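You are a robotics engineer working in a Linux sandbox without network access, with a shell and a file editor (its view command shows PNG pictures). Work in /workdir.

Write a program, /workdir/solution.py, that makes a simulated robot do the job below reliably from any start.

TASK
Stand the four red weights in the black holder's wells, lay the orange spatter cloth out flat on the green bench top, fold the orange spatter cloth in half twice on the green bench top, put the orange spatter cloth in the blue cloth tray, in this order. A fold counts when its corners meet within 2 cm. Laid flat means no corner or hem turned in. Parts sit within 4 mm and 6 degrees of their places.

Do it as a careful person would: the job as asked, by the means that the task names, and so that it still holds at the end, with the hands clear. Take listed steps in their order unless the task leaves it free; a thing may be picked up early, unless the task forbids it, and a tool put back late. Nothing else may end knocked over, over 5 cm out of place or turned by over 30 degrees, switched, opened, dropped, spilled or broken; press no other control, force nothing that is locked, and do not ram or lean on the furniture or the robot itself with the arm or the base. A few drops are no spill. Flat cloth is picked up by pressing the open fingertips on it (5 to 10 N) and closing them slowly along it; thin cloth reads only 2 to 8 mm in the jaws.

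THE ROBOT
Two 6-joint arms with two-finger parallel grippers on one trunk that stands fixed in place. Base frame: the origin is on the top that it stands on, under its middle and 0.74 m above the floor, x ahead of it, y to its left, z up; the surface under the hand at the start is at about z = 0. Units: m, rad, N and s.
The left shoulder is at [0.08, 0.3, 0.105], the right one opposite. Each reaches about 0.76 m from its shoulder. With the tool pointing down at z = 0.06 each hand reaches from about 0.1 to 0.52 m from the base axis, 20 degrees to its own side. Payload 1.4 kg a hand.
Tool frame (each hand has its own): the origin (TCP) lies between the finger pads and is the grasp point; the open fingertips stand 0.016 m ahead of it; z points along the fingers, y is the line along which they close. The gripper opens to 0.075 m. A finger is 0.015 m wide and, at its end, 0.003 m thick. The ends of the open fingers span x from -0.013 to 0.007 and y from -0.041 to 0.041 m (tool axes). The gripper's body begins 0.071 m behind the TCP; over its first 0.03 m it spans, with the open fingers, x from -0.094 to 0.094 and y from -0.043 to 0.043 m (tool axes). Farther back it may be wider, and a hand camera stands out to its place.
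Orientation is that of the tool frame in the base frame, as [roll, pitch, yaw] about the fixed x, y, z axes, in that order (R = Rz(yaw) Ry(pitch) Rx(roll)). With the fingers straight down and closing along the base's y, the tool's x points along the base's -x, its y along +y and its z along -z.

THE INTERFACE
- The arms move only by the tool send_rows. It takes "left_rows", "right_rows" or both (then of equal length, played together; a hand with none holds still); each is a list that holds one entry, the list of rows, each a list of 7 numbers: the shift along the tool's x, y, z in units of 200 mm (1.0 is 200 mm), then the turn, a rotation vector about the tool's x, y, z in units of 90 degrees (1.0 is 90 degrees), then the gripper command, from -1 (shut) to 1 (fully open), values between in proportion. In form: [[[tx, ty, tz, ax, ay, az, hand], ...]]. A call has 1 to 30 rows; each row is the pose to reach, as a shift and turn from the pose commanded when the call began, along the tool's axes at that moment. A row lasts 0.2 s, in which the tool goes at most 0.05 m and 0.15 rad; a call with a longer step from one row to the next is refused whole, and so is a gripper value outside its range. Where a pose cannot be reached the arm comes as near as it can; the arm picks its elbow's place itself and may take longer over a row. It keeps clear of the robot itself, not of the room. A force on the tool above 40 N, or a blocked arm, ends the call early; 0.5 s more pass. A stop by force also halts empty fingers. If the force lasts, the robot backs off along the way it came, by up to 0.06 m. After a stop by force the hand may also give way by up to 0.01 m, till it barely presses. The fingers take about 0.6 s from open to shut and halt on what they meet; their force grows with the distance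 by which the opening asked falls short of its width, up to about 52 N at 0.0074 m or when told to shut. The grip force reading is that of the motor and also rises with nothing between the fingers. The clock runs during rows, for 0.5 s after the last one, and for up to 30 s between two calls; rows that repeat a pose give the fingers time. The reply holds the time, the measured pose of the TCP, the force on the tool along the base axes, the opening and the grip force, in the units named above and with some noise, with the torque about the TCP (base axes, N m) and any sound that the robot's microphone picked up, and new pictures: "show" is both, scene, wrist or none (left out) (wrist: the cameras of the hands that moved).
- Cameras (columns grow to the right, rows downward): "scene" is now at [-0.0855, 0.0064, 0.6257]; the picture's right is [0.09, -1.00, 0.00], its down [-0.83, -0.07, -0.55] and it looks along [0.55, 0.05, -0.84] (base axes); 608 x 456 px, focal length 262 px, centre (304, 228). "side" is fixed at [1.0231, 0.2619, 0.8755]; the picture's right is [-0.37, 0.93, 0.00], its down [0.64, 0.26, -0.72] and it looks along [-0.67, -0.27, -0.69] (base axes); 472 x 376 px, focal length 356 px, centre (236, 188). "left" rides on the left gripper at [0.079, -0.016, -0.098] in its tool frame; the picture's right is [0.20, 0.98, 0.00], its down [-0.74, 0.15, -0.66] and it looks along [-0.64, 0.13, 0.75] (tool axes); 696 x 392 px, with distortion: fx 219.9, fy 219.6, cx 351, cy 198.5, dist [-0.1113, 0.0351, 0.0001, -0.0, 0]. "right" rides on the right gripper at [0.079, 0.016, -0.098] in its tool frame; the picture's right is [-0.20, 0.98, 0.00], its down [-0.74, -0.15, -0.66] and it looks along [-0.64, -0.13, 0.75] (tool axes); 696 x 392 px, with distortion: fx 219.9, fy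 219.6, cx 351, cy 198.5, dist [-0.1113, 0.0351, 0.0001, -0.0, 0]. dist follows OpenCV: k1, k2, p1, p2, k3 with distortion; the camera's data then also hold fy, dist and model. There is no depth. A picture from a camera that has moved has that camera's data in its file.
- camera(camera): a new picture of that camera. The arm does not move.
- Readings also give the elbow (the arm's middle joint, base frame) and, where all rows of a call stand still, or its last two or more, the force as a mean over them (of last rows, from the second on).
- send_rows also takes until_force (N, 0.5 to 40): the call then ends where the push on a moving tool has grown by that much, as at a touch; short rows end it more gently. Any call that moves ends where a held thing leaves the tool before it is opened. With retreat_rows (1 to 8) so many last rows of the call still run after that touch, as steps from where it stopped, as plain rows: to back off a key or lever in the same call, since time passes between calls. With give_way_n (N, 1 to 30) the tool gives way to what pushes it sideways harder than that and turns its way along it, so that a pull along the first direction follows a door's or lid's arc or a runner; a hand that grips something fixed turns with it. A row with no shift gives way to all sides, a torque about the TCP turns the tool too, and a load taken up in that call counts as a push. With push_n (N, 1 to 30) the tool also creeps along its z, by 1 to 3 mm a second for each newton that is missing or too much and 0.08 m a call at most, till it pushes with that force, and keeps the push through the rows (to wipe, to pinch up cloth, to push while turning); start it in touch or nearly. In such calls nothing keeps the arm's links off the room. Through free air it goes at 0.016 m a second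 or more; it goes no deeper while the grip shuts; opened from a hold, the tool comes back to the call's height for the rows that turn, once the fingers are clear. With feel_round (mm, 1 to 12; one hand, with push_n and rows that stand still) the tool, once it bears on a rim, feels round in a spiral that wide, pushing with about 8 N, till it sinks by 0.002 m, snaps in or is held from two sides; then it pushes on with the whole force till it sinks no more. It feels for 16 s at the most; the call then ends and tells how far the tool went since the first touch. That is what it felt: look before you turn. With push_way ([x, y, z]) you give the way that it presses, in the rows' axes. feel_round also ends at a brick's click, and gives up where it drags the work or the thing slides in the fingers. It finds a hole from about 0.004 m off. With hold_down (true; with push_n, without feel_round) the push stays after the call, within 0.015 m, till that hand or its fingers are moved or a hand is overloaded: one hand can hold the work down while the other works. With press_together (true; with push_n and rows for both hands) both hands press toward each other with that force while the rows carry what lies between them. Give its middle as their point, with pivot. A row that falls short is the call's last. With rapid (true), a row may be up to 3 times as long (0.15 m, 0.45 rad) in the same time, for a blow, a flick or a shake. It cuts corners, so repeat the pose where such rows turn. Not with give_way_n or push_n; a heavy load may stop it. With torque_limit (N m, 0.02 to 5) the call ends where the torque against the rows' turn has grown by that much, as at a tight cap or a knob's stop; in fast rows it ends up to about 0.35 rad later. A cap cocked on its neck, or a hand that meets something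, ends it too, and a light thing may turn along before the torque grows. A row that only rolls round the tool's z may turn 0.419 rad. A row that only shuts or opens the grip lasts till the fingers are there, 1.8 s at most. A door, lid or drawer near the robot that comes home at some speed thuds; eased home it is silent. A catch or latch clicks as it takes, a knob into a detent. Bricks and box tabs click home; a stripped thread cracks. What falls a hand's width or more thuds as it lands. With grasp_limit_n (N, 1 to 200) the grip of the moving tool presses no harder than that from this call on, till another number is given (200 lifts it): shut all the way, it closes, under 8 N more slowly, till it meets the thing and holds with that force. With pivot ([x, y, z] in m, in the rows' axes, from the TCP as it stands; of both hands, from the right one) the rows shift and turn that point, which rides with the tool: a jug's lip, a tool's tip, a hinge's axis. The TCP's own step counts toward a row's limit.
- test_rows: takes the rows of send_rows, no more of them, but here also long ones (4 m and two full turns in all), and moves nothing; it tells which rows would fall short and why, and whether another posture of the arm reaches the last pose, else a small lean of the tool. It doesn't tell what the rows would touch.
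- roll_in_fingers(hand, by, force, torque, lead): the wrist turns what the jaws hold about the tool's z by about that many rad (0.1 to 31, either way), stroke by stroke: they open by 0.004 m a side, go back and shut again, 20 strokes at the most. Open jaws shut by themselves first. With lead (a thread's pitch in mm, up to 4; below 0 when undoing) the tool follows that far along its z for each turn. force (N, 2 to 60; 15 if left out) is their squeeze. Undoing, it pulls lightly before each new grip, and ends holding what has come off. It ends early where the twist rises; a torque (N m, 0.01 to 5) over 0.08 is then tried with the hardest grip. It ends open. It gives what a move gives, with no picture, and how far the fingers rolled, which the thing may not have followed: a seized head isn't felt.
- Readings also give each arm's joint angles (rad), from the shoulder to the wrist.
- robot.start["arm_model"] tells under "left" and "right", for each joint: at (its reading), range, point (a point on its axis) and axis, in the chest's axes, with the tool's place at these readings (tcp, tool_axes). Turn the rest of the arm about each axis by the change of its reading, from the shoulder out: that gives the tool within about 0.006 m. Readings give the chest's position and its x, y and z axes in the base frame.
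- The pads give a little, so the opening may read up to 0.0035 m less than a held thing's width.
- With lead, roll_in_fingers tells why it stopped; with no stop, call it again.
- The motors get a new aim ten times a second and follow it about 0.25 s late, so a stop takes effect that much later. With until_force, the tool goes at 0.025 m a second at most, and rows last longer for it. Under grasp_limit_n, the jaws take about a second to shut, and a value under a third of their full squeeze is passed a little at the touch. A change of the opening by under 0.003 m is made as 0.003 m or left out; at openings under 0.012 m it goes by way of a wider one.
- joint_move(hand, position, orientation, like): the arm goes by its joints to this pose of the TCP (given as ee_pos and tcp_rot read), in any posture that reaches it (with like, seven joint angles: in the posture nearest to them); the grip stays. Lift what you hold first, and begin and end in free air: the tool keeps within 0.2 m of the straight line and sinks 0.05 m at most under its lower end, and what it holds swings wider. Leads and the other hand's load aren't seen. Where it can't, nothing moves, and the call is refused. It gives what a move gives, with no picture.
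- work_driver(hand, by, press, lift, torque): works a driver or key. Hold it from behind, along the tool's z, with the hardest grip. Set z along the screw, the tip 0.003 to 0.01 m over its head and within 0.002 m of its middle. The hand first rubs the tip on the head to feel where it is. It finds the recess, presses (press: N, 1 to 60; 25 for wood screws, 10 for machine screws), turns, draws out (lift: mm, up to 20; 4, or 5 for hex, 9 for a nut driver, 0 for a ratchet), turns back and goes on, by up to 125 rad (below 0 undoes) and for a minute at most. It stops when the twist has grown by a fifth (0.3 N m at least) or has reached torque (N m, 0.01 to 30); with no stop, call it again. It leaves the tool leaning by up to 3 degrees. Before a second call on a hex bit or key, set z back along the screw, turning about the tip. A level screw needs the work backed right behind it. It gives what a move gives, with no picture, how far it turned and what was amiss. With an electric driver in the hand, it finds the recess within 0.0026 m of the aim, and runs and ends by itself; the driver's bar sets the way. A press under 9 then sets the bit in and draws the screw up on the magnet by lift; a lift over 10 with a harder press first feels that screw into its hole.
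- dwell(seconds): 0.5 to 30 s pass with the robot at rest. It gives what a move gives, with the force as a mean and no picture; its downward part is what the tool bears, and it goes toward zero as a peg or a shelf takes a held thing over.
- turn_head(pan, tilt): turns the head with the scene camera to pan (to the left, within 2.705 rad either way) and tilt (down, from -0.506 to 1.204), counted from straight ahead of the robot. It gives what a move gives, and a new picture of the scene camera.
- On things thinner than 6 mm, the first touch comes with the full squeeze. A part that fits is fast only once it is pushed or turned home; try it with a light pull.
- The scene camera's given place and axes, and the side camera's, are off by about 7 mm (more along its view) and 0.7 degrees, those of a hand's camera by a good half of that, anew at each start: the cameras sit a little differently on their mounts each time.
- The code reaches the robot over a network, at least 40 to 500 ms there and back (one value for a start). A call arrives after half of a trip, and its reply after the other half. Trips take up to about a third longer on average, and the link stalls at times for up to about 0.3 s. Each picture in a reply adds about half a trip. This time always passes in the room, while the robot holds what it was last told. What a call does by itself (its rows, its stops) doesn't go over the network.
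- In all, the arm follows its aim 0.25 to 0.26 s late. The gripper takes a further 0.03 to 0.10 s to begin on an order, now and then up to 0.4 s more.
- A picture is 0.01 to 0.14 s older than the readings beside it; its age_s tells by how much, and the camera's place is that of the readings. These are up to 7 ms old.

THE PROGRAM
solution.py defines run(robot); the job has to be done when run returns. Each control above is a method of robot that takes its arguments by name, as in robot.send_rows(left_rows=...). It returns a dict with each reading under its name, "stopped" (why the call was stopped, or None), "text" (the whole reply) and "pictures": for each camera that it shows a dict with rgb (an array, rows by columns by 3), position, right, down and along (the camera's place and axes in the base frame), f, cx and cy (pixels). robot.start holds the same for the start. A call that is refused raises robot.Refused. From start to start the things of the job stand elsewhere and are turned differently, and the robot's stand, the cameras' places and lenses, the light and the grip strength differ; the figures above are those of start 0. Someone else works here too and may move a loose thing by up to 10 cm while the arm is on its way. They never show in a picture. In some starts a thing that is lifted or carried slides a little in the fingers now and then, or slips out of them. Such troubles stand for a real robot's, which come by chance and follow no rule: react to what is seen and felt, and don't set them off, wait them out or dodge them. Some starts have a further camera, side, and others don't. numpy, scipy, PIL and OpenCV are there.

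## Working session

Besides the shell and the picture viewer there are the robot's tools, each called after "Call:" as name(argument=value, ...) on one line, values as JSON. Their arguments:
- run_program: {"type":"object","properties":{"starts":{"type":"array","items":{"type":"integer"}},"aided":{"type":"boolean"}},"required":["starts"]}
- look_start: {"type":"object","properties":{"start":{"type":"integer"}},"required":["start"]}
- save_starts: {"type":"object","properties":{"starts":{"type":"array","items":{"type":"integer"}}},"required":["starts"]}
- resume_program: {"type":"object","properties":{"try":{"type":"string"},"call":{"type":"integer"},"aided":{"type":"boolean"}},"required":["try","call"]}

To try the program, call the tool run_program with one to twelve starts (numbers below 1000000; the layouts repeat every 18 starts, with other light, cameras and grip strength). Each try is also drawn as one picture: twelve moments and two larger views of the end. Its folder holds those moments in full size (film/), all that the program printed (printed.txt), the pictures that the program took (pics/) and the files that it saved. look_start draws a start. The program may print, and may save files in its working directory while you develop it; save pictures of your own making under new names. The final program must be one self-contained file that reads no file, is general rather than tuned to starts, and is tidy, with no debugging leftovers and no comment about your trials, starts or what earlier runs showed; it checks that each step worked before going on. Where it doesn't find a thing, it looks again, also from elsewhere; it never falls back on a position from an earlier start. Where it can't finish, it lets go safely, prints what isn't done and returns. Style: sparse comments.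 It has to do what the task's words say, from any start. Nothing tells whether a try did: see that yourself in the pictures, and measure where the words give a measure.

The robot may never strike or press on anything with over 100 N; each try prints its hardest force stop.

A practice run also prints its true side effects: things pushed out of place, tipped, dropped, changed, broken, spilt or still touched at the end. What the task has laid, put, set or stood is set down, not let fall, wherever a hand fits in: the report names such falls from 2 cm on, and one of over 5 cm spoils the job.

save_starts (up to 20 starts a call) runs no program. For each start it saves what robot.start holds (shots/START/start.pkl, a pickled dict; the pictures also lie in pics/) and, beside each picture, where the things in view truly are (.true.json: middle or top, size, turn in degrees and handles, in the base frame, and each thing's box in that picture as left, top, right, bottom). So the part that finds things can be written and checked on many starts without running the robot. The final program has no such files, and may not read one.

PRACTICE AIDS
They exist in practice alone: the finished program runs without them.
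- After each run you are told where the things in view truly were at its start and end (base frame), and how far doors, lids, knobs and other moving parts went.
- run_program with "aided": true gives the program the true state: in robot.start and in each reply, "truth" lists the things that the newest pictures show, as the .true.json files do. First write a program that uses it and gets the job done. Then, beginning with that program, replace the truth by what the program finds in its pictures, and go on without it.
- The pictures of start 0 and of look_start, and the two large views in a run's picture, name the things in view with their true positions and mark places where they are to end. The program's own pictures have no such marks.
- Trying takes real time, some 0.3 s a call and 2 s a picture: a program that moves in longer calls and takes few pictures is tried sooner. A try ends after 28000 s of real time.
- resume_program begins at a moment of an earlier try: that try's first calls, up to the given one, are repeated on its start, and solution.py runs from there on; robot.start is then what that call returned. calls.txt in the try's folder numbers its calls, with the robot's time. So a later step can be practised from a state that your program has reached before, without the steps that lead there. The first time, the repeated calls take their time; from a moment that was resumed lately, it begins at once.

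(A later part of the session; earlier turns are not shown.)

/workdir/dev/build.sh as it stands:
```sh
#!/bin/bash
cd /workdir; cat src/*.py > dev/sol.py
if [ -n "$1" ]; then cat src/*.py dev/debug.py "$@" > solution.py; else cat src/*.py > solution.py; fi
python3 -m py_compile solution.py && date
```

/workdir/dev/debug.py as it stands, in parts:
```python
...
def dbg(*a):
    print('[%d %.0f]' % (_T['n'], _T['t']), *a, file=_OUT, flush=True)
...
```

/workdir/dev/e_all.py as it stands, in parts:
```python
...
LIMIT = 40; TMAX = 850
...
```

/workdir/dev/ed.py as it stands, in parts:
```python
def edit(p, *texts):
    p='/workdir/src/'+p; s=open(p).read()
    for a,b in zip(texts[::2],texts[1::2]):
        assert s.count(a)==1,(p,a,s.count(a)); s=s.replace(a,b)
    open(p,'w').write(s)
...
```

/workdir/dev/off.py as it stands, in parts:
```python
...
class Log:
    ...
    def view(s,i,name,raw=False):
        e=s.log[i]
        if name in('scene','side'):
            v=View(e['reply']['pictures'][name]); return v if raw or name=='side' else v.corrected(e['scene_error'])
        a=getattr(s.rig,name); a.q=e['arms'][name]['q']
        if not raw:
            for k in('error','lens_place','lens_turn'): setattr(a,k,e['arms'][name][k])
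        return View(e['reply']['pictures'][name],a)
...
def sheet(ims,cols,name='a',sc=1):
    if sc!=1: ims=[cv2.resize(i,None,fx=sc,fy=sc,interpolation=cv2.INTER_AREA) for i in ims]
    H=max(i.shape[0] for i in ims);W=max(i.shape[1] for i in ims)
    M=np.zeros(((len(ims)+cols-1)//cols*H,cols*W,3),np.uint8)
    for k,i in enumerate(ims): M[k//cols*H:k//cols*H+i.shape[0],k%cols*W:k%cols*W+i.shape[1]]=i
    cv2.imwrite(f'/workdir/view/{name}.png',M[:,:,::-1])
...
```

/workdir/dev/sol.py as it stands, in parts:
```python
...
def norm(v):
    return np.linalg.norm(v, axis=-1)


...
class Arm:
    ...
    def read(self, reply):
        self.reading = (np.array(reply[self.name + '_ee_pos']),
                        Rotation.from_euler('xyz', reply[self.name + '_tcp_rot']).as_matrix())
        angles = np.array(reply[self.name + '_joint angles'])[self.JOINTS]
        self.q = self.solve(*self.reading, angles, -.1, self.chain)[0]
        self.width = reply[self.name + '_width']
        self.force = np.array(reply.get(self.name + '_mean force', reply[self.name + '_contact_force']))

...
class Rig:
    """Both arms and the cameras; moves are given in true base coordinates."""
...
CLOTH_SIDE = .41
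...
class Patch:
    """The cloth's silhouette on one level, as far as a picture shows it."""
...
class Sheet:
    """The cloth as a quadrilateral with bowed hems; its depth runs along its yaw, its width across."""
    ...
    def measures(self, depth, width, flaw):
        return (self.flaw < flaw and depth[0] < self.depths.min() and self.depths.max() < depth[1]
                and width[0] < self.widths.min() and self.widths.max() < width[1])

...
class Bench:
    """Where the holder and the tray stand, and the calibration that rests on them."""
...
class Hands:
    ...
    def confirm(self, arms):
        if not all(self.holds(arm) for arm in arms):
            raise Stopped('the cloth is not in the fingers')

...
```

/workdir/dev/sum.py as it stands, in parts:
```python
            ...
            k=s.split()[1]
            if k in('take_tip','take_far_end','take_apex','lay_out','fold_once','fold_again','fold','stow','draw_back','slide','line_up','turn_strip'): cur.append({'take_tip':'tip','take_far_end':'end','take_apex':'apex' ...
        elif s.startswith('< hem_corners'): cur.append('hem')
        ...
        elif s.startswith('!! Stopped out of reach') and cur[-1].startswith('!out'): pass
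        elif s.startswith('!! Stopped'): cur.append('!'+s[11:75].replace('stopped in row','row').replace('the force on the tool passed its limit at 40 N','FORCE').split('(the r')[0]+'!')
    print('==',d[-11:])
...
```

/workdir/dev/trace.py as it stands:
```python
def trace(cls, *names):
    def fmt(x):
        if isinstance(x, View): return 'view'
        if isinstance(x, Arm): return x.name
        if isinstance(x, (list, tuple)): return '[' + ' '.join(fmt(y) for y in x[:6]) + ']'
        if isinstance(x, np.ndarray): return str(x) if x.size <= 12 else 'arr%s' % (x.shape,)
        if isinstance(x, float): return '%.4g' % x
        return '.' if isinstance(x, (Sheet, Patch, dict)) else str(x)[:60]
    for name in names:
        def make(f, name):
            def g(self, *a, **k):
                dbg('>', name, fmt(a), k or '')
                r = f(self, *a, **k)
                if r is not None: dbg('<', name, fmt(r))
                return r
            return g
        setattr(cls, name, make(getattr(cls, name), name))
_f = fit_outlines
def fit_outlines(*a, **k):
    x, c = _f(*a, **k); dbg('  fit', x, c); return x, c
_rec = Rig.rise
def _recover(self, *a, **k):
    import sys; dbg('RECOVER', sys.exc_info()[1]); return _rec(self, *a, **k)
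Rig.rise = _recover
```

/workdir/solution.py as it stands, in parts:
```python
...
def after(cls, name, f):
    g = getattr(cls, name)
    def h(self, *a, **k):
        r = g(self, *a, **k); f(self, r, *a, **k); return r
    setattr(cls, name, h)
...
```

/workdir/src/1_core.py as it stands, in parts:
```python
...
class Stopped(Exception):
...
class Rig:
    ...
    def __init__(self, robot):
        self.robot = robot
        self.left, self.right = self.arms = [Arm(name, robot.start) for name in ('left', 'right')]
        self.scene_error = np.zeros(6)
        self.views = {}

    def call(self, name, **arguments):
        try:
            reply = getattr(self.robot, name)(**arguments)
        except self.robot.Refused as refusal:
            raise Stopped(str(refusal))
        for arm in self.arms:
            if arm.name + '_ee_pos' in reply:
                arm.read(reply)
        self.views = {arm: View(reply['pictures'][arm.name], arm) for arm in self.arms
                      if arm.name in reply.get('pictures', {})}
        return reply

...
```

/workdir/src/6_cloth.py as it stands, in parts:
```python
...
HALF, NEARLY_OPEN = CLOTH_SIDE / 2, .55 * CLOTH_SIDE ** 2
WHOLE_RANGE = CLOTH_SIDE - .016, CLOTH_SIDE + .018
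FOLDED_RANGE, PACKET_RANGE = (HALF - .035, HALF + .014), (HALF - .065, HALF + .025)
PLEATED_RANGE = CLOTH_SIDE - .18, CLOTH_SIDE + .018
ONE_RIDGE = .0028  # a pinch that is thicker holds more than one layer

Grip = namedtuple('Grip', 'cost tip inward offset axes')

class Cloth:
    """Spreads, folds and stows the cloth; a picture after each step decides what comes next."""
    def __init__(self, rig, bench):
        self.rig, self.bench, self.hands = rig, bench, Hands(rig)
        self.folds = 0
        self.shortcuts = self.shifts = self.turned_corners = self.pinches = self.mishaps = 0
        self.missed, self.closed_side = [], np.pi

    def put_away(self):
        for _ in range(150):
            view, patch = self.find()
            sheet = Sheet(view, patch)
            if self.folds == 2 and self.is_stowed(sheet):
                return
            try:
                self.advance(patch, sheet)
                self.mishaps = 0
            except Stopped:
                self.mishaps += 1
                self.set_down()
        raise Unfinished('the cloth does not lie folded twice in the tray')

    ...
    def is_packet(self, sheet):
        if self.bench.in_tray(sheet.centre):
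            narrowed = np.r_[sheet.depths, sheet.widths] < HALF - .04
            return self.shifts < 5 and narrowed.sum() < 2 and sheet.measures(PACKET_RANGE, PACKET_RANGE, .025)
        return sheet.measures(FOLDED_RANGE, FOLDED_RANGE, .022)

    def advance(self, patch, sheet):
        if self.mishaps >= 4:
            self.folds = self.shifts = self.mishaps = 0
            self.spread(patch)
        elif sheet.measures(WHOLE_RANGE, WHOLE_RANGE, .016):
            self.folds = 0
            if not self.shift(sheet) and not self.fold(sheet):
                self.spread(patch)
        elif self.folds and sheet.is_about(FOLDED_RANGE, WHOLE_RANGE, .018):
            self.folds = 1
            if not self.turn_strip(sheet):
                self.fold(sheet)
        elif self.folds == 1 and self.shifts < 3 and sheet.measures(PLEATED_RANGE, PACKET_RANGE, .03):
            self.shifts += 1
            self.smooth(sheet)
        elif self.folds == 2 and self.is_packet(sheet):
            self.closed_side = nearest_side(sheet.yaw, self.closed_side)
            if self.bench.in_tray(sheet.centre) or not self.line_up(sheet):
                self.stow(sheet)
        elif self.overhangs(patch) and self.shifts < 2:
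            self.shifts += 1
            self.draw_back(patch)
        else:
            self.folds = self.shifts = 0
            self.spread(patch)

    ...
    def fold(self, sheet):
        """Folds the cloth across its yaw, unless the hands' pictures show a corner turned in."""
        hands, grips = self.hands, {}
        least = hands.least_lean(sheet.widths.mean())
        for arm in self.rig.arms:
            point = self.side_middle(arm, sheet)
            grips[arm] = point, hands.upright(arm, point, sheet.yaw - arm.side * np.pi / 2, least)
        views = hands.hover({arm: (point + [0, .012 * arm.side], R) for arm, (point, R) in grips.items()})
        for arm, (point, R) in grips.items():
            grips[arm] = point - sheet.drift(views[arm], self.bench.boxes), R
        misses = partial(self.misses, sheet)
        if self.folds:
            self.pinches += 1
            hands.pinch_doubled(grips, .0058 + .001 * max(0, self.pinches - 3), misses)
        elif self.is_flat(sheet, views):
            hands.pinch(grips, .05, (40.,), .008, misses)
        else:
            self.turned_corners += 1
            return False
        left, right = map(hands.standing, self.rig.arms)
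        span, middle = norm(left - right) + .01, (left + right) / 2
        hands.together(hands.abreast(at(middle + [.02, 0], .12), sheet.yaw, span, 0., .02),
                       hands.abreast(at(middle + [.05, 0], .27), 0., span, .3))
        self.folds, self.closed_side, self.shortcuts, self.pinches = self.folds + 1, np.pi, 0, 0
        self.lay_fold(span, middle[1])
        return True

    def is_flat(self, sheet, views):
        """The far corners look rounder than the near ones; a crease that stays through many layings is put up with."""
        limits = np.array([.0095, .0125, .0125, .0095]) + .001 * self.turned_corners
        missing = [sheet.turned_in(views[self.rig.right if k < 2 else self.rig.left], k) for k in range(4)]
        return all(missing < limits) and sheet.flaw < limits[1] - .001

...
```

```bash
cd /workdir/dev; cat > t_tmp.py <<'E'
import re,glob,ast,numpy as np,pickle,time
rows=[]
for d in sorted(glob.glob('/workdir/runs/055*')+glob.glob('/workdir/runs/06[17]*')+glob.glob('/workdir/runs/050*')):
    try: lines=open(d+'/dbg.txt').read().split('\n')
    except: continue
    act='';C=None
    for l in lines:
        m=re.match(r'\[(\d+) (\d+)\]\s+(.*)',l)
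        if not m: continue
        n,t,s=m.groups()
        if s.startswith('> ') and s.split()[1] in('lay_fold','stow','line_up','spread','fold_again','slide'): act=s.split()[1] if not(s.split()[1]=='slide' and act!='lay_fold') else 'x'
        elif s.startswith('TRUE'):
            C=np.array(ast.literal_eval(s[s.index('[['):s.index(']]')+2]))
        elif s.startswith('SHEET') and C is not None:
            D=np.sort(np.linalg.norm(C[:,None]-C,axis=2)[np.triu_indices(4,1)]); f=[float(x) for x in re.findall(r'-?\d*\.\d*',s)]
            if D[1]<.08 and D[2]>.3 and act in('lay_fold','slide'): rows.append((act,int(1000*D[1]),int(1000*D[0]),d[-12:],n,np.round(1000*np.array(f[3:8])).astype(int).tolist()))
            C=None
for r in sorted(rows): print(*r)
E
python3 t_tmp.py
```

```text
lay_fold 3 2 050_start149 196 [198, 196, 416, 422, 6]
lay_fold 3 2 055_start164 129 [211, 212, 420, 420, 6]
lay_fold 3 2 061_start174 169 [212, 212, 417, 418, 6]
lay_fold 3 2 061_start184 211 [211, 208, 413, 418, 4]
lay_fold 3 2 067_start194 173 [211, 208, 415, 419, 5]
lay_fold 3 2 067_start195 229 [210, 212, 417, 417, 6]
lay_fold 3 3 055_start160 189 [210, 212, 418, 419, 6]
lay_fold 4 2 061_start170 129 [210, 210, 421, 414, 6]
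lay_fold 4 3 050_start148 262 [216, 196, 418, 418, 6]
lay_fold 4 3 067_start189 233 [214, 212, 415, 417, 7]
lay_fold 4 4 050_start155 302 [211, 206, 418, 416, 8]
lay_fold 4 4 061_start181 229 [208, 210, 414, 417, 4]
lay_fold 4 4 061_start182 267 [213, 213, 414, 419, 6]
lay_fold 5 2 050_start144 158 [211, 208, 417, 419, 5]
lay_fold 5 2 061_start175 179 [211, 214, 417, 419, 6]
lay_fold 5 4 061_start179 227 [215, 212, 415, 417, 8]
lay_fold 5 4 067_start193 207 [212, 212, 418, 418, 5]
lay_fold 5 5 067_start187 188 [213, 215, 419, 419, 7]
lay_fold 6 2 055_start162 237 [209, 201, 419, 415, 6]
lay_fold 6 3 050_start151 176 [211, 191, 417, 422, 7]
lay_fold 7 3 067_start188 172 [210, 210, 418, 417, 7]
lay_fold 7 4 067_start190 129 [208, 210, 418, 418, 6]
lay_fold 7 5 061_start183 150 [209, 209, 420, 416, 5]
lay_fold 7 6 055_start156 128 [212, 213, 420, 418, 5]
lay_fold 7 6 055_start165 165 [206, 206, 419, 417, 4]
lay_fold 8 7 055_start162 148 [209, 208, 422, 418, 6]
lay_fold 9 7 055_start158 130 [209, 211, 418, 418, 5]
lay_fold 10 8 061_start182 127 [214, 209, 421, 416, 7]
lay_fold 10 9 050_start152 238 [196, 211, 426, 410, 13]
lay_fold 11 2 055_start157 313 [210, 212, 417, 419, 6]
lay_fold 12 7 061_start173 318 [211, 210, 418, 411, 6]
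lay_fold 13 2 055_start166 171 [210, 193, 416, 412, 11]
lay_fold 15 14 050_start154 281 [197, 205, 425, 415, 10]
lay_fold 16 14 050_start147 197 [200, 199, 429, 412, 10]
lay_fold 17 10 050_start150 155 [191, 203, 423, 419, 11]
lay_fold 18 12 055_start159 199 [210, 212, 424, 416, 10]
lay_fold 20 5 067_start197 335 [209, 208, 415, 420, 7]
lay_fold 20 8 050_start147 275 [207, 206, 422, 420, 6]
lay_fold 21 3 055_start163 183 [213, 215, 418, 418, 5]
lay_fold 21 11 050_start146 195 [216, 208, 425, 416, 12]
lay_fold 21 18 055_start161 267 [206, 208, 424, 410, 11]
lay_fold 22 15 061_start186 155 [207, 208, 428, 414, 12]
lay_fold 23 3 067_start198 215 [209, 211, 418, 417, 6]
lay_fold 30 12 061_start169 250 [213, 202, 424, 419, 12]
lay_fold 32 30 050_start154 128 [222, 221, 417, 419, 5]
lay_fold 35 16 050_start154 210 [190, 210, 429, 417, 15]
lay_fold 35 17 050_start153 240 [210, 207, 431, 416, 21]
slide 3 2 050_start149 202 [419, 423, 192, 194, 4]
slide 3 2 061_start184 216 [413, 418, 207, 208, 6]
slide 3 2 067_start194 179 [417, 411, 207, 207, 6]
slide 3 3 061_start174 174 [412, 415, 206, 208, 5]
slide 4 2 055_start164 134 [420, 418, 209, 209, 5]
slide 4 2 067_start195 234 [417, 414, 209, 209, 4]
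slide 4 3 055_start160 194 [418, 417, 207, 209, 4]
slide 4 3 061_start175 189 [418, 414, 207, 209, 6]
slide 4 3 067_start189 238 [418, 414, 207, 207, 6]
slide 4 4 061_start181 234 [416, 416, 205, 208, 5]
slide 5 3 050_start144 163 [420, 414, 208, 208, 4]
slide 5 3 050_start148 267 [415, 419, 190, 209, 8]
slide 5 3 050_start151 182 [416, 415, 207, 190, 11]
slide 5 4 067_start187 193 [419, 417, 208, 210, 4]
slide 5 4 067_start193 217 [417, 419, 207, 208, 4]
slide 6 3 061_start170 134 [415, 416, 208, 209, 4]
slide 6 4 061_start179 233 [412, 420, 207, 208, 5]
slide 6 5 061_start183 155 [424, 416, 206, 209, 5]
slide 7 2 055_start162 242 [419, 416, 203, 209, 5]
slide 7 3 061_start179 253 [388, 402, 210, 210, 12]
slide 7 4 067_start190 134 [413, 414, 207, 208, 6]
slide 7 6 055_start162 153 [423, 413, 207, 210, 7]
slide 7 7 055_start165 170 [421, 415, 205, 208, 5]
slide 8 4 067_start188 178 [416, 415, 206, 209, 4]
slide 8 6 055_start156 133 [418, 416, 208, 208, 5]
slide 8 7 055_start158 136 [417, 413, 206, 209, 5]
slide 9 8 061_start182 132 [418, 418, 207, 207, 5]
slide 10 2 061_start184 239 [381, 400, 209, 210, 6]
slide 10 7 061_start182 150 [388, 403, 211, 208, 10]
slide 10 10 050_start152 243 [416, 422, 200, 206, 8]
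slide 14 3 055_start166 176 [414, 411, 202, 208, 6]
slide 17 12 055_start159 204 [418, 422, 207, 209, 10]
slide 18 9 050_start150 165 [361, 418, 210, 178, 23]
slide 19 17 055_start161 282 [411, 412, 204, 206, 8]
slide 20 3 055_start163 188 [419, 413, 208, 210, 11]
slide 20 17 055_start161 272 [414, 415, 202, 205, 8]
slide 21 11 050_start146 200 [416, 424, 207, 208, 12]
slide 24 3 067_start198 220 [417, 416, 207, 208, 6]
slide 31 11 061_start169 256 [416, 426, 205, 209, 13]
```

```bash
cd /workdir/dev; cat > t_tmp.py <<'E'
from ed import *
edit('1_core.py',
"        self.views = {}\n\n    def call", "        self.views, self.clock = {}, 0.\n\n    def call",
"            raise Stopped(str(refusal))\n", "            raise Stopped(str(refusal))\n        self.clock = reply.get('t', self.clock)\n")
edit('6_cloth.py',
"        for _ in range(150):\n", "        while self.rig.clock < PATIENCE:\n",
'''FOLDED_RANGE, PACKET_RANGE = (HALF - .035, HALF + .014), (HALF - .065, HALF + .025)
''','''FOLDED_RANGE = HALF - .035, HALF + .014
PACKET_RANGE, STOWED_RANGE = (HALF - .018, HALF + .021), (HALF - .065, HALF + .025)
''',
"ONE_RIDGE = .0028  # a pinch that is thicker holds more than one layer\n", "ONE_RIDGE = .0028  # a pinch that is thicker holds more than one layer\nPATIENCE = 3800.  # s\n",
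"narrowed.sum() < 2 and sheet.measures(PACKET_RANGE, PACKET_RANGE, .025)", "narrowed.sum() < 2 and sheet.measures(STOWED_RANGE, STOWED_RANGE, .025)",
"return sheet.measures(FOLDED_RANGE, FOLDED_RANGE, .022)\n", '''return sheet.measures(PACKET_RANGE, PACKET_RANGE, .022)

    def is_neat(self, sheet):
        """A fold whose corners do not meet comes out too large or askew; each new attempt is judged a little more mildly."""
        short, long = sorted((sheet.depths.max(), sheet.widths.max()))
        longest = CLOTH_SIDE + .0135 if self.folds == 1 else HALF + .01
        return max(short - HALF - .013, long - longest, sheet.flaw - .0095) < .001 * self.bad_folds
''',
'''        if self.mishaps >= 4:
''','''        spoilt, self.just_folded = self.just_folded and not self.is_neat(sheet), False
        self.bad_folds += bool(spoilt)
        if spoilt or self.mishaps >= 4:
''',
"sheet.measures(PLEATED_RANGE, PACKET_RANGE, .03)", "sheet.measures(PLEATED_RANGE, STOWED_RANGE, .03)",
'''        self.folds = 0
        self.shortcuts = self.shifts = self.turned_corners = self.pinches = self.mishaps = 0
''','''        self.folds, self.just_folded = 0, False
        self.shortcuts = self.shifts = self.turned_corners = self.pinches = self.bad_folds = self.mishaps = 0
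''',
'''        self.folds, self.closed_side, self.shortcuts, self.pinches = self.folds + 1, np.pi, 0, 0
''','''        self.folds, self.just_folded, self.closed_side = self.folds + 1, True, np.pi
        self.shortcuts = self.pinches = 0
''')
E
python3 t_tmp.py; ./build.sh; cat > t_tmp.py <<'E'
from off import *
import re
for d in sorted(glob.glob('/workdir/runs/067*')+glob.glob('/workdir/runs/061*')):
    try: L=Log(d)
    except Exception as e: print(d,e); continue
    b=Bench(L.rig); b.holder,b.tray=L.holder,L.tray; c=Cloth(L.rig,b); out=[]; prev=0; sh=None
    for i,e in enumerate(L.log):
        t=e.get('tag','')
        if 'find' in t:
            f=e['extra']['folds']; v=L.view(i,'scene'); p=Patch(v); sh=None
            if f>prev or f==0 and p.area>.9*CLOTH_SIDE**2:
                sh=Sheet(v,p); c.folds=f
                T=[x for x in e['reply'].get('truth',[]) if 'spatter' in x['name']]; C=np.array(T[0]['own_corners']); D=np.sort(norm(C[:,None]-C)[np.triu_indices(4,1)])
                if f: out.append('F%d %s%s %d'%(f,'ok' if c.is_neat(sh) else 'REJ','' if f==1 else '/%s'%c.is_packet(sh),1000*D[1 if f==1 else 5])); sh=None
            prev=f
        elif 'hover' in t and sh is not None and sh.measures(WHOLE_RANGE,WHOLE_RANGE,.016) and len(e['reply']['pictures'])==2:
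            views={a:L.view(i,a.name) for a in L.rig.arms}; out.append('flat' if c.is_flat(sh,views) else 'NOTFLAT'); sh=None
    print(d[-3:],' | '.join(out),flush=True)
E
timeout 200 python3 t_tmp.py
```

```text
169 NOTFLAT | flat | F1 REJ 30 | F2 ok/True 22
170 flat | F1 ok 4 | F2 REJ/True 23
173 flat | F1 ok 12
174 flat | F1 ok 3 | F2 ok/True 8
175 flat | F1 ok 5 | F2 REJ/True 24
176 
179 flat | F1 ok 5
181 NOTFLAT | flat | F1 ok 4 | F2 ok/True 6
182 flat | F1 ok 10 | NOTFLAT | flat | F1 ok 4
183 flat | F1 ok 7 | F2 REJ/True 35
184 flat | F1 ok 3
186 NOTFLAT | F1 REJ 22
187 flat | F1 ok 5
188 flat | F1 ok 7
189 flat | F1 ok 4
190 flat | F1 ok 7
191 
192 
193 flat | F1 ok 5
194 flat | F1 ok 3
195 flat | F1 ok 3
196 
197 NOTFLAT | NOTFLAT | NOTFLAT | NOTFLAT | F1 ok 20
198 flat | F1 ok 23
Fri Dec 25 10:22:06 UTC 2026
```

```bash
cd /workdir/dev; python3 t_all.py 0; cat > e_long.py <<'E'
SNAP = False; LIMIT = TMAX = 1e9
Sheet.drift = _dr
after(Sheet, 'drift', lambda s, r, v, b: dbg('   DRIFT', r))
trace(Cloth, 'smooth', 'is_neat', 'is_flat', 'is_packet', 'is_stowed')
trace(Weights, 'stand_up', 'move_aside')
trace(Hands, 'pinch_doubled')
after(Cloth, 'find', lambda s, r: dbg('   TRAYSEEN', s.bench.tray, 'holder', s.bench.holder))
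class _Cap(Exception): pass
_uncapped = Rig.call
def _capped(self, name, **kw):
    if _tm.time() > CAP: raise _Cap('practice time is up')
    return _uncapped(self, name, **kw)
Rig.call = _capped
E
echo "CAP = $(date -d '12:50:00' +%s)" >> e_long.py; tail -1 e_long.py; ./build.sh dev/trace.py dev/e_all.py dev/e_long.py; rm -rf src_070; cp -r ../src src_070; cp ../solution.py /workdir/dev/sol_dbg.py; python3 -c "import sol_dbg; print(sol_dbg.CAP, sol_dbg.run)"; rm -f sol_dbg.py dbg.txt; df -h /workdir | tail -1; du -sh ../runs; python3 -m pyflakes sol.py 2>&1 | head
```

```text
0 | back l(-155,110)h-0.0..-0.0 l0.0 r(-155,-110)h-0.0..-0.0 l0.0 | F1 | turn l(120,0)h0.2..-1.4 l0.5 r(-130,-0)h1.4..-0.1 l0.4 | room 0.027 | F2 gap 0.118(4, 4) | line l(0,0)h-0.0..-1.6 l0.3 | stow 3s
CAP = 1798203000
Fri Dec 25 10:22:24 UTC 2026
1798203000 <function guarded.<locals>.g at 0x7f63f4269a80>
/dev/vda        252G   14G   68G  18% /
13G	../runs
python3.13: No module named pyflakes
```

Call:
run_program(starts=[199,200,201,202,203,204,205,206,207,208,209,210], aided=false)

```text
start 199: the program ran to its end; ended at 1555 s after 572 calls; force stops 0; side effects: spatter cloth is still touched; picture: runs/070_start199/film.png
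truly, at the start (base frame, m): red cloth weight middle [0.499, -0.192, 0.023], turned -36.0 degrees; red cloth weight middle [0.557, -0.262, 0.023], turned 120.0 degrees; red cloth weight middle [0.412, -0.509, 0.023], turned 145.0 degrees; red cloth weight middle [0.473, -0.312, 0.023], turned -109.0 degrees; orange spatter cloth middle [0.394, 0.073, 0.024], its own corners [[0.401, -0.055, 0.001], [0.475, 0.066, 0.004], [0.268, 0.187, 0.001], [0.388, -0.025, 0.05]], 17% lying open; green bench top top [0.235, 0.05, 0.0], turned 90.0 degrees; cloth tray top [0.263, 0.353, 0.004], turned 91.0 degrees; blue cloth tray middle [0.263, 0.353, 0.015], turned 91.0 degrees
truly, at the end (base frame, m): red cloth weight middle [0.346, -0.347, 0.028], turned -59.0 degrees; red cloth weight middle [0.346, -0.274, 0.028], turned 121.0 degrees; red cloth weight middle [0.272, -0.348, 0.028], turned 173.0 degrees; red cloth weight middle [0.272, -0.274, 0.028], turned -96.0 degrees; orange spatter cloth middle [0.451, 0.132, 0.026], its own corners [[0.445, 0.225, 0.004], [0.353, -0.014, 0.001], [0.46, 0.027, 0.001], [0.412, 0.264, 0.01]], 26% lying open; green bench top top [0.235, 0.05, 0.0], turned 90.0 degrees; cloth tray top [0.263, 0.353, 0.004], turned 91.0 degrees; blue cloth tray middle [0.263, 0.353, 0.015], turned 91.0 degrees
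rms})
    ~~~~~~~~~^^^^^^^^^^^^^^^^^^^^^^^^^^^^^^^^^^^^^^^^^^^^^^^^^^^^^^^^^^^^^^^^^^^^^^^^^^^^^^^^^^^^^^^^^^^^^
  File "solution.py", line 297, in send
    reply = self.call('send_rows', **arguments)
  File "solution.py", line 2128, in _capped
    if _tm.time() > CAP: raise _Cap('practice time is up')
                         ^^^^^^^^^^^^^^^^^^^^^^^^^^^^^^^^^
<run_path>._Cap: practice time is up

start 200: the program ran to its end; ended at 1206 s after 403 calls; force stops 1, the hardest at 40 N; side effects: none; picture: runs/070_start200/film.png
truly, at the start (base frame, m): red cloth weight middle [0.511, -0.335, 0.023], turned -71.0 degrees; red cloth weight middle [0.439, -0.447, 0.023], turned -56.0 degrees; red cloth weight middle [0.495, -0.203, 0.023], turned 44.0 degrees; red cloth weight middle [0.425, -0.185, 0.023], turned -167.0 degrees; orange spatter cloth middle [0.365, -0.035, 0.02], its own corners [[0.427, -0.138, 0.001], [0.432, 0.008, 0.001], [0.202, 0.011, 0.001], [0.389, -0.151, 0.024]], 19% lying open; green bench top top [0.235, 0.05, 0.0], turned 90.0 degrees; cloth tray top [0.286, 0.501, 0.004], turned 95.0 degrees; blue cloth tray middle [0.286, 0.501, 0.015], turned 95.0 degrees
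truly, at the end (base frame, m): red cloth weight middle [0.346, -0.347, 0.028], turned -75.0 degrees; red cloth weight middle [0.272, -0.274, 0.028], turned -27.0 degrees; red cloth weight middle [0.346, -0.273, 0.028], turned 37.0 degrees; red cloth weight middle [0.272, -0.346, 0.028], turned 163.0 degrees; orange spatter cloth middle [0.274, 0.497, 0.009], its own corners [[0.386, 0.409, 0.008], [0.386, 0.422, 0.015], [0.382, 0.413, 0.005], [0.383, 0.411, 0.006]], 25% lying open; green bench top top [0.235, 0.05, 0.0], turned 90.0 degrees; cloth tray top [0.286, 0.501, 0.004], turned 95.0 degrees; blue cloth tray middle [0.286, 0.501, 0.015], turned 95.0 degrees
Done.

start 201: the program ran to its end; ended at 478 s after 185 calls; force stops 0; side effects: none; picture: runs/070_start201/film.png
truly, at the start (base frame, m): red cloth weight middle [0.286, -0.239, 0.023], turned -122.0 degrees; red cloth weight middle [0.351, -0.572, 0.023], turned -141.0 degrees; red cloth weight middle [0.381, -0.317, 0.023], turned -116.0 degrees; red cloth weight middle [0.278, -0.536, 0.023], turned -156.0 degrees; orange spatter cloth middle [0.331, -0.029, 0.023], its own corners [[0.314, -0.159, 0.001], [0.412, -0.056, 0.002], [0.227, 0.111, 0.001], [0.318, -0.126, 0.032]], 19% lying open; green bench top top [0.185, 0.0, 0.0], turned 90.0 degrees; cloth tray top [0.323, 0.399, 0.004], turned 101.0 degrees; blue cloth tray middle [0.323, 0.399, 0.015], turned 101.0 degrees
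truly, at the end (base frame, m): red cloth weight middle [0.222, -0.324, 0.028], turned -174.0 degrees; red cloth weight middle [0.296, -0.396, 0.028], turned -115.0 degrees; red cloth weight middle [0.296, -0.324, 0.028], turned -118.0 degrees; red cloth weight middle [0.222, -0.397, 0.028], turned -168.0 degrees; orange spatter cloth middle [0.311, 0.408, 0.009], its own corners [[0.238, 0.287, 0.008], [0.228, 0.301, 0.005], [0.229, 0.298, 0.014], [0.229, 0.292, 0.008]], 25% lying open; green bench top top [0.185, 0.0, 0.0], turned 90.0 degrees; cloth tray top [0.323, 0.399, 0.004], turned 101.0 degrees; blue cloth tray middle [0.323, 0.399, 0.015], turned 101.0 degrees
Done.

start 202: the program ran to its end; ended at 1618 s after 533 calls; force stops 0; side effects: spatter cloth is still touched; picture: runs/070_start202/film.png
truly, at the start (base frame, m): red cloth weight middle [0.549, -0.44, 0.023], turned 17.0 degrees; red cloth weight middle [0.456, -0.284, 0.023], turned -47.0 degrees; red cloth weight middle [0.447, -0.485, 0.023], turned 80.0 degrees; red cloth weight middle [0.358, -0.237, 0.023], turned -52.0 degrees; orange spatter cloth middle [0.274, 0.051, 0.023], its own corners [[0.292, -0.084, 0.001], [0.354, 0.044, 0.005], [0.164, 0.094, 0.001], [0.285, -0.023, 0.044]], 18% lying open; green bench top top [0.235, 0.0, 0.0], turned 90.0 degrees; cloth tray top [0.325, 0.366, 0.004], turned 119.0 degrees; blue cloth tray middle [0.325, 0.366, 0.015], turned 119.0 degrees
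truly, at the end (base frame, m): red cloth weight middle [0.346, -0.396, 0.028], turned 14.0 degrees; red cloth weight middle [0.273, -0.396, 0.028], turned -73.0 degrees; red cloth weight middle [0.345, -0.325, 0.028], turned 101.0 degrees; red cloth weight middle [0.273, -0.322, 0.028], turned -81.0 degrees; orange spatter cloth middle [0.367, -0.07, 0.286], its own corners [[0.369, 0.045, 0.126], [0.366, -0.296, 0.336], [0.364, -0.261, 0.319], [0.384, 0.071, 0.215]], 11% lying open; green bench top top [0.235, 0.0, 0.0], turned 90.0 degrees; cloth tray top [0.325, 0.366, 0.004], turned 119.0 degrees; blue cloth tray middle [0.325, 0.366, 0.015], turned 119.0 degrees
rows else 'none', **arguments)
    ~~~~~~~~~^^^^^^^^^^^^^^^^^^^^^^^^^^^^^^^^^^^^^^^^^^^^^^^^^^^^^^^^^^^^^^^^^^^^
  File "solution.py", line 297, in send
    reply = self.call('send_rows', **arguments)
  File "solution.py", line 2128, in _capped
    if _tm.time() > CAP: raise _Cap('practice time is up')
                         ^^^^^^^^^^^^^^^^^^^^^^^^^^^^^^^^^
<run_path>._Cap: practice time is up

start 203: the program ran to its end; ended at 628 s after 227 calls; force stops 0; side effects: none; picture: runs/070_start203/film.png
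truly, at the start (base frame, m): red cloth weight middle [0.529, -0.487, 0.023], turned 61.0 degrees; red cloth weight middle [0.424, -0.319, 0.023], turned 14.0 degrees; red cloth weight middle [0.55, -0.339, 0.023], turned -96.0 degrees; red cloth weight middle [0.447, -0.489, 0.023], turned -85.0 degrees; orange spatter cloth middle [0.267, -0.036, 0.022], its own corners [[0.352, -0.146, 0.001], [0.344, 0.004, 0.001], [0.099, -0.026, 0.001], [0.316, -0.149, 0.002]], 20% lying open; green bench top top [0.235, -0.05, 0.0], turned 90.0 degrees; cloth tray top [0.339, 0.357, 0.004], turned 70.0 degrees; blue cloth tray middle [0.339, 0.357, 0.015], turned 70.0 degrees
truly, at the end (base frame, m): red cloth weight middle [0.346, -0.446, 0.028], turned 55.0 degrees; red cloth weight middle [0.273, -0.374, 0.028], turned -1.0 degrees; red cloth weight middle [0.346, -0.374, 0.028], turned -105.0 degrees; red cloth weight middle [0.272, -0.447, 0.028], turned -93.0 degrees; orange spatter cloth middle [0.33, 0.349, 0.01], its own corners [[0.202, 0.291, 0.007], [0.205, 0.293, 0.005], [0.203, 0.304, 0.01], [0.206, 0.291, 0.012]], 25% lying open; green bench top top [0.235, -0.05, 0.0], turned 90.0 degrees; cloth tray top [0.339, 0.357, 0.004], turned 70.0 degrees; blue cloth tray middle [0.339, 0.357, 0.015], turned 70.0 degrees
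Done.

start 204: the program ran to its end; ended at 519 s after 187 calls; force stops 0; side effects: none; picture: runs/070_start204/film.png
truly, at the start (base frame, m): red cloth weight middle [0.449, -0.206, 0.023], turned -71.0 degrees; red cloth weight middle [0.51, -0.119, 0.023], turned 10.0 degrees; red cloth weight middle [0.441, -0.109, 0.023], turned 30.0 degrees; red cloth weight middle [0.529, -0.019, 0.023], turned -167.0 degrees; orange spatter cloth middle [0.38, 0.248, 0.023], its own corners [[0.424, 0.125, 0.001], [0.463, 0.265, 0.001], [0.233, 0.319, 0.001], [0.421, 0.141, 0.027]], 16% lying open; green bench top top [0.235, 0.25, 0.0], turned 90.0 degrees; cloth tray top [0.274, 0.555, 0.004], turned 105.0 degrees; blue cloth tray middle [0.274, 0.555, 0.015], turned 105.0 degrees
truly, at the end (base frame, m): red cloth weight middle [0.273, -0.148, 0.028], turned -49.0 degrees; red cloth weight middle [0.346, -0.147, 0.028], turned 16.0 degrees; red cloth weight middle [0.273, -0.074, 0.028], turned 50.0 degrees; red cloth weight middle [0.348, -0.073, 0.028], turned -159.0 degrees; orange spatter cloth middle [0.261, 0.548, 0.009], its own corners [[0.377, 0.474, 0.01], [0.374, 0.474, 0.005], [0.379, 0.466, 0.007], [0.377, 0.469, 0.008]], 25% lying open; green bench top top [0.235, 0.25, 0.0], turned 90.0 degrees; cloth tray top [0.274, 0.555, 0.004], turned 105.0 degrees; blue cloth tray middle [0.274, 0.555, 0.015], turned 105.0 degrees
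Done.

start 205: the program ran to its end; ended at 1668 s after 574 calls; force stops 0; side effects: none; picture: runs/070_start205/film.png
truly, at the start (base frame, m): red cloth weight middle [0.454, -0.185, 0.023], turned 54.0 degrees; red cloth weight middle [0.527, -0.259, 0.023], turned 67.0 degrees; red cloth weight middle [0.444, -0.403, 0.023], turned 132.0 degrees; red cloth weight middle [0.426, -0.304, 0.023], turned -68.0 degrees; orange spatter cloth middle [0.355, 0.066, 0.023], its own corners [[0.346, -0.069, 0.001], [0.438, 0.031, 0.001], [0.247, 0.183, 0.001], [0.323, -0.029, 0.036]], 18% lying open; green bench top top [0.235, 0.05, 0.0], turned 90.0 degrees; cloth tray top [0.32, 0.396, 0.004], turned 83.0 degrees; blue cloth tray middle [0.32, 0.396, 0.015], turned 83.0 degrees
truly, at the end (base frame, m): red cloth weight middle [0.346, -0.347, 0.028], turned 30.0 degrees; red cloth weight middle [0.346, -0.272, 0.028], turned 68.0 degrees; red cloth weight middle [0.273, -0.274, 0.028], turned 154.0 degrees; red cloth weight middle [0.272, -0.346, 0.028], turned -79.0 degrees; orange spatter cloth middle [0.339, 0.385, 0.014], its own corners [[0.399, 0.286, 0.005], [0.43, 0.291, 0.018], [0.421, 0.268, 0.012], [0.427, 0.287, 0.005]], 21% lying open; green bench top top [0.235, 0.05, 0.0], turned 90.0 degrees; cloth tray top [0.32, 0.396, 0.004], turned 83.0 degrees; blue cloth tray middle [0.32, 0.396, 0.015], turned 83.0 degrees
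Done.

start 206: the program ran to its end; ended at 1703 s after 592 calls; force stops 0; side effects: spatter cloth is still touched; picture: runs/070_start206/film.png
truly, at the start (base frame, m): red cloth weight middle [0.511, -0.265, 0.023], turned -124.0 degrees; red cloth weight middle [0.497, -0.357, 0.023], turned 36.0 degrees; red cloth weight middle [0.529, -0.193, 0.023], turned -121.0 degrees; red cloth weight middle [0.393, -0.461, 0.023], turned 165.0 degrees; orange spatter cloth middle [0.367, 0.081, 0.022], its own corners [[0.417, -0.04, 0.001], [0.457, 0.091, 0.012], [0.239, 0.158, 0.001], [0.388, -0.015, 0.017]], 19% lying open; green bench top top [0.235, 0.05, 0.0], turned 90.0 degrees; cloth tray top [0.377, 0.435, 0.004], turned 60.0 degrees; blue cloth tray middle [0.377, 0.435, 0.015], turned 60.0 degrees
truly, at the end (base frame, m): red cloth weight middle [0.346, -0.346, 0.028], turned -137.0 degrees; red cloth weight middle [0.273, -0.346, 0.028], turned 36.0 degrees; red cloth weight middle [0.346, -0.274, 0.028], turned -129.0 degrees; red cloth weight middle [0.272, -0.273, 0.028], turned -162.0 degrees; orange spatter cloth middle [0.244, 0.173, 0.006], its own corners [[0.284, 0.053, 0.014], [0.283, 0.042, 0.001], [0.273, 0.031, 0.001], [0.28, 0.052, 0.015]], 23% lying open; green bench top top [0.235, 0.05, 0.0], turned 90.0 degrees; cloth tray top [0.377, 0.435, 0.004], turned 60.0 degrees; blue cloth tray middle [0.377, 0.435, 0.015], turned 60.0 degrees
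rows else 'none', **arguments)
    ~~~~~~~~~^^^^^^^^^^^^^^^^^^^^^^^^^^^^^^^^^^^^^^^^^^^^^^^^^^^^^^^^^^^^^^^^^^^^
  File "solution.py", line 297, in send
    reply = self.call('send_rows', **arguments)
  File "solution.py", line 2128, in _capped
    if _tm.time() > CAP: raise _Cap('practice time is up')
                         ^^^^^^^^^^^^^^^^^^^^^^^^^^^^^^^^^
<run_path>._Cap: practice time is up

start 207: the program ran to its end; ended at 1627 s after 592 calls; force stops 0; side effects: spatter cloth is still touched; picture: runs/070_start207/film.png
truly, at the start (base frame, m): red cloth weight middle [0.427, -0.332, 0.023], turned 91.0 degrees; red cloth weight middle [0.528, -0.212, 0.023], turned 21.0 degrees; red cloth weight middle [0.44, -0.185, 0.023], turned 156.0 degrees; red cloth weight middle [0.398, -0.455, 0.023], turned 24.0 degrees; orange spatter cloth middle [0.334, 0.025, 0.019], its own corners [[0.405, -0.088, 0.001], [0.427, 0.054, 0.001], [0.183, 0.065, 0.001], [0.342, -0.1, 0.001]], 21% lying open; green bench top top [0.235, 0.05, 0.0], turned 90.0 degrees; cloth tray top [0.351, 0.439, 0.004], turned 90.0 degrees; blue cloth tray middle [0.351, 0.439, 0.015], turned 90.0 degrees
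truly, at the end (base frame, m): red cloth weight middle [0.273, -0.346, 0.028], turned 84.0 degrees; red cloth weight middle [0.346, -0.274, 0.028], turned 16.0 degrees; red cloth weight middle [0.346, -0.346, 0.028], turned 144.0 degrees; red cloth weight middle [0.272, -0.274, 0.028], turned 55.0 degrees; orange spatter cloth middle [0.36, -0.036, 0.225], its own corners [[0.348, -0.25, 0.146], [0.388, -0.127, 0.214], [0.376, 0.204, 0.31], [0.39, 0.058, 0.004]], 12% lying open; green bench top top [0.235, 0.05, 0.0], turned 90.0 degrees; cloth tray top [0.351, 0.439, 0.004], turned 90.0 degrees; blue cloth tray middle [0.351, 0.439, 0.015], turned 90.0 degrees
rows else 'none', **arguments)
    ~~~~~~~~~^^^^^^^^^^^^^^^^^^^^^^^^^^^^^^^^^^^^^^^^^^^^^^^^^^^^^^^^^^^^^^^^^^^^
  File "solution.py", line 297, in send
    reply = self.call('send_rows', **arguments)
  File "solution.py", line 2128, in _capped
    if _tm.time() > CAP: raise _Cap('practice time is up')
                         ^^^^^^^^^^^^^^^^^^^^^^^^^^^^^^^^^
<run_path>._Cap: practice time is up

start 208: the program ran to its end; ended at 1371 s after 511 calls; force stops 0; side effects: none; picture: runs/070_start208/film.png
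truly, at the start (base frame, m): red cloth weight middle [0.502, -0.299, 0.023], turned 123.0 degrees; red cloth weight middle [0.449, -0.419, 0.023], turned -149.0 degrees; red cloth weight middle [0.462, -0.21, 0.023], turned -128.0 degrees; red cloth weight middle [0.575, -0.273, 0.023], turned -104.0 degrees; orange spatter cloth middle [0.287, 0.043, 0.025], its own corners [[0.295, -0.074, 0.001], [0.37, 0.043, 0.002], [0.18, 0.154, 0.001], [0.255, -0.074, 0.001]], 18% lying open; green bench top top [0.235, 0.05, 0.0], turned 90.0 degrees; cloth tray top [0.293, 0.488, 0.004], turned 77.0 degrees; blue cloth tray middle [0.293, 0.488, 0.015], turned 77.0 degrees
truly, at the end (base frame, m): red cloth weight middle [0.346, -0.348, 0.028], turned 114.0 degrees; red cloth weight middle [0.272, -0.346, 0.028], turned -139.0 degrees; red cloth weight middle [0.274, -0.274, 0.028], turned -133.0 degrees; red cloth weight middle [0.346, -0.274, 0.028], turned -101.0 degrees; orange spatter cloth middle [0.288, 0.48, 0.012], its own corners [[0.335, 0.363, 0.011], [0.366, 0.367, 0.005], [0.369, 0.373, 0.006], [0.321, 0.379, 0.005]], 24% lying open; green bench top top [0.235, 0.05, 0.0], turned 90.0 degrees; cloth tray top [0.293, 0.488, 0.004], turned 77.0 degrees; blue cloth tray middle [0.293, 0.488, 0.015], turned 77.0 degrees
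Done.

start 209: the program ran to its end; ended at 1461 s after 503 calls; force stops 0; side effects: spatter cloth is still touched; picture: runs/070_start209/film.png
truly, at the start (base frame, m): red cloth weight middle [0.453, -0.339, 0.023], turned -57.0 degrees; red cloth weight middle [0.444, -0.246, 0.023], turned 156.0 degrees; red cloth weight middle [0.274, -0.233, 0.023], turned 61.0 degrees; red cloth weight middle [0.4, -0.439, 0.023], turned -140.0 degrees; orange spatter cloth middle [0.299, -0.006, 0.021], its own corners [[0.337, -0.127, 0.001], [0.397, 0.0, 0.003], [0.154, 0.066, 0.001], [0.306, -0.109, 0.003]], 20% lying open; green bench top top [0.185, 0.0, 0.0], turned 90.0 degrees; cloth tray top [0.357, 0.269, 0.004], turned 93.0 degrees; blue cloth tray middle [0.357, 0.269, 0.015], turned 93.0 degrees
truly, at the end (base frame, m): red cloth weight middle [0.296, -0.396, 0.028], turned -74.0 degrees; red cloth weight middle [0.296, -0.323, 0.028], turned 143.0 degrees; red cloth weight middle [0.222, -0.396, 0.028], turned 14.0 degrees; red cloth weight middle [0.222, -0.323, 0.028], turned -142.0 degrees; orange spatter cloth middle [0.279, -0.007, 0.016], its own corners [[0.242, 0.143, 0.037], [0.493, -0.094, 0.013], [0.234, -0.19, 0.041], [0.38, 0.033, 0.001]], 48% lying open; green bench top top [0.185, 0.0, 0.0], turned 90.0 degrees; cloth tray top [0.357, 0.269, 0.004], turned 93.0 degrees; blue cloth tray middle [0.357, 0.269, 0.015], turned 93.0 degrees
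rows else 'none', **arguments)
    ~~~~~~~~~^^^^^^^^^^^^^^^^^^^^^^^^^^^^^^^^^^^^^^^^^^^^^^^^^^^^^^^^^^^^^^^^^^^^
  File "solution.py", line 297, in send
    reply = self.call('send_rows', **arguments)
  File "solution.py", line 2128, in _capped
    if _tm.time() > CAP: raise _Cap('practice time is up')
                         ^^^^^^^^^^^^^^^^^^^^^^^^^^^^^^^^^
<run_path>._Cap: practice time is up

start 210: the program ran to its end; ended at 1783 s after 625 calls; force stops 0; side effects: spatter cloth is still touched; picture: runs/070_start210/film.png
truly, at the start (base frame, m): red cloth weight middle [0.287, -0.183, 0.023], turned -47.0 degrees; red cloth weight middle [0.46, -0.298, 0.023], turned -112.0 degrees; red cloth weight middle [0.432, -0.422, 0.023], turned 33.0 degrees; red cloth weight middle [0.525, -0.345, 0.023], turned 94.0 degrees; orange spatter cloth middle [0.381, -0.002, 0.025], its own corners [[0.43, -0.107, 0.001], [0.451, 0.032, 0.002], [0.224, 0.051, 0.004], [0.426, -0.097, 0.007]], 18% lying open; green bench top top [0.235, 0.05, 0.0], turned 90.0 degrees; cloth tray top [0.334, 0.397, 0.004], turned 115.0 degrees; blue cloth tray middle [0.334, 0.397, 0.015], turned 115.0 degrees
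truly, at the end (base frame, m): red cloth weight middle [0.272, -0.274, 0.028], turned -67.0 degrees; red cloth weight middle [0.272, -0.346, 0.028], turned -124.0 degrees; red cloth weight middle [0.345, -0.275, 0.028], turned 56.0 degrees; red cloth weight middle [0.346, -0.347, 0.028], turned 90.0 degrees; orange spatter cloth middle [0.465, -0.015, 0.001], its own corners [[0.252, 0.185, 0.003], [0.667, 0.154, 0.002], [0.676, -0.177, -0.008], [0.341, -0.185, 0.001]], 89% lying open; green bench top top [0.235, 0.05, 0.0], turned 90.0 degrees; cloth tray top [0.334, 0.397, 0.004], turned 115.0 degrees; blue cloth tray middle [0.334, 0.397, 0.015], turned 115.0 degrees
o_name
  File "solution.py", line 235, in look
    picture = self.call('camera', camera=arm.name if arm else 'scene')['pictures']
              ~~~~~~~~~^^^^^^^^^^^^^^^^^^^^^^^^^^^^^^^^^^^^^^^^^^^^^^^
  File "solution.py", line 2128, in _capped
    if _tm.time() > CAP: raise _Cap('practice time is up')
                         ^^^^^^^^^^^^^^^^^^^^^^^^^^^^^^^^^
<run_path>._Cap: practice time is up
```

```bash
cd /workdir/dev; ./build.sh; python3 sum.py '070*' | cut -c1-135 | grep -v "^$" | awk '/^==/{keep=($0~/199|202|205|206|207|208|209|210/)} keep{print}' | sed 's/stopped in //; s/the held thing left the tool; the /SLIP/g; s/the cloth is not in the fingers/NOGRIP/g; s/ hand out of reach, approached as far as the arm can/ REACH/g; s/turn_strip/TS/g; s/slide/sl/g'
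```

```text
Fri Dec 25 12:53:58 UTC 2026Traceback (most recent call last):
  File "/workdir/dev/sum.py", line 11, in <module>
    cur=['%s/%ss'%(n,t),'d%d/%d w%d/%d f%d a%d'%(*[1000*x for x in f[3:8]],100*f[8])+tr]; out.append(cur)
                                                                                     ^^
NameError: name 'tr' is not defined. Did you mean: 't'?
```

```bash
cd /workdir; for s in 199 200 201 202 203 204 205 206 207 208 209 210; do echo "== $s: $(grep -h '< is_neat\|< is_flat' runs/070_start$s/dbg.txt | sed 's/\[[0-9]* \([0-9]*\)\] < is_/\1:/; s/ True/+/; s/ False/-/' | tr '\n' ' ')"; done; for s in 205 208; do echo == $s; grep -v " fit \|PRESSED" runs/070_start$s/dbg.txt | tail -48 | grep "SHEET\|Stopped\|> stow\|> line_up\|held\|TRAY \|> lay_fold" | cut -c1-150; done
```

```text
== 199: 1120:flat+ 1159:neat+ 1234:neat- 
== 200: 307:flat+ 358:neat+ 441:neat- 783:flat- 851:flat- 1000:flat+ 1052:neat+ 1138:neat+ 
== 201: 287:flat+ 331:neat+ 410:neat+ 
== 202: 489:flat+ 541:neat+ 645:neat- 1155:flat- 1388:flat+ 1429:neat+ 1517:neat- 
== 203: 415:flat+ 459:neat+ 539:neat+ 
== 204: 314:flat+ 367:neat+ 457:neat+ 
== 205: 451:flat+ 499:neat+ 673:neat- 1455:flat+ 1494:neat+ 1580:neat+ 
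== 206: 1375:flat- 1442:flat- 1509:flat+ 1550:neat+ 1641:neat+ 
== 207: 400:flat+ 447:neat+ 526:neat- 1032:flat- 1166:flat- 1348:flat+ 1393:neat+ 1469:neat- 
== 208: 276:flat+ 315:neat+ 392:neat- 737:flat+ 775:neat- 1135:flat- 1196:flat+ 1231:neat+ 1304:neat+ 
== 209: 
== 210: 577:flat- 644:flat- 716:flat+ 766:neat+ 851:neat- 1233:flat- 1394:flat+ 1440:neat+ 1515:neat- 1748:flat- 
== 205
[541 1580] > line_up [.] 
[548 1606]    SHEET c [0.2882 0.0873] yaw 0.11 d [0.2131 0.2184] w [0.218  0.2003] flaw 0.0108 area 0.266
[548 1606] > line_up [.] 
[553 1625]    SHEET c [0.2872 0.0926] yaw -0.09 d [0.2119 0.2176] w [0.219  0.2015] flaw 0.0093 area 0.266
[553 1625] > line_up [.] 
[553 1625] > stow [.] 
[556 1638] STOPPED stopped in row 6 (left hand): the held thing left the tool; the commanded pose is now the measured one
[556 1638] !! Stopped stopped in row 6 (left hand): the held thing left the tool; the commanded pose is now the measured one
[559 1643]    held [('left', 0.0041)]
[560 1645]    held [('left', 0.0041)]
[561 1645]    TRAY [ 0.3212  0.3955 -0.1301] True [] width 0.0041
[562 1647]    held [('left', 0.0041)]
[563 1647]    TRAY [ 0.3261  0.3948 -0.1292] True [] width 0.0041
[564 1649]    held [('left', 0.0041)]
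[565 1649]    TRAY [ 0.3261  0.3948 -0.1292] True [] width 0.0041
[566 1653]    held [('left', 0.0041)]
[572 1664]    SHEET c [0.3454 0.3839] yaw -0.16 d [0.2256 0.1635] w [0.1877 0.1915] flaw 0.0171 area 0.220
== 208
[479 1286]    held [('left', 0.0035), ('right', 0.0035)]
[480 1292]    held [('left', 0.0035), ('right', 0.0035)]
[485 1304]    SHEET c [0.3999 0.0596] yaw -0.05 d [0.1975 0.2057] w [0.2102 0.2086] flaw 0.0069 area 0.254
[485 1304] > line_up [.] 
[492 1330]    SHEET c [0.2415 0.1852] yaw -0.20 d [0.2123 0.2097] w [0.2173 0.2044] flaw 0.0069 area 0.262
[492 1330] > line_up [.] 
[492 1330] > stow [.] 
[497 1344]    held [('left', 0.0065)]
[498 1346]    held [('left', 0.0065)]
[499 1346]    TRAY [ 0.2932  0.488  -0.2246] True [] width 0.0065
[500 1347]    held [('left', 0.0065)]
[501 1347]    TRAY [ 0.2932  0.488  -0.2246] True [] width 0.0065
[502 1349]    held [('left', 0.0065)]
[503 1349]    TRAY [ 0.2932  0.488  -0.2246] True [] width 0.0065
[504 1353]    held [('left', 0.0065)]
[509 1368]    SHEET c [0.2978 0.4808] yaw -0.27 d [0.2076 0.2124] w [0.1794 0.2175] flaw 0.0113 area 0.232
```

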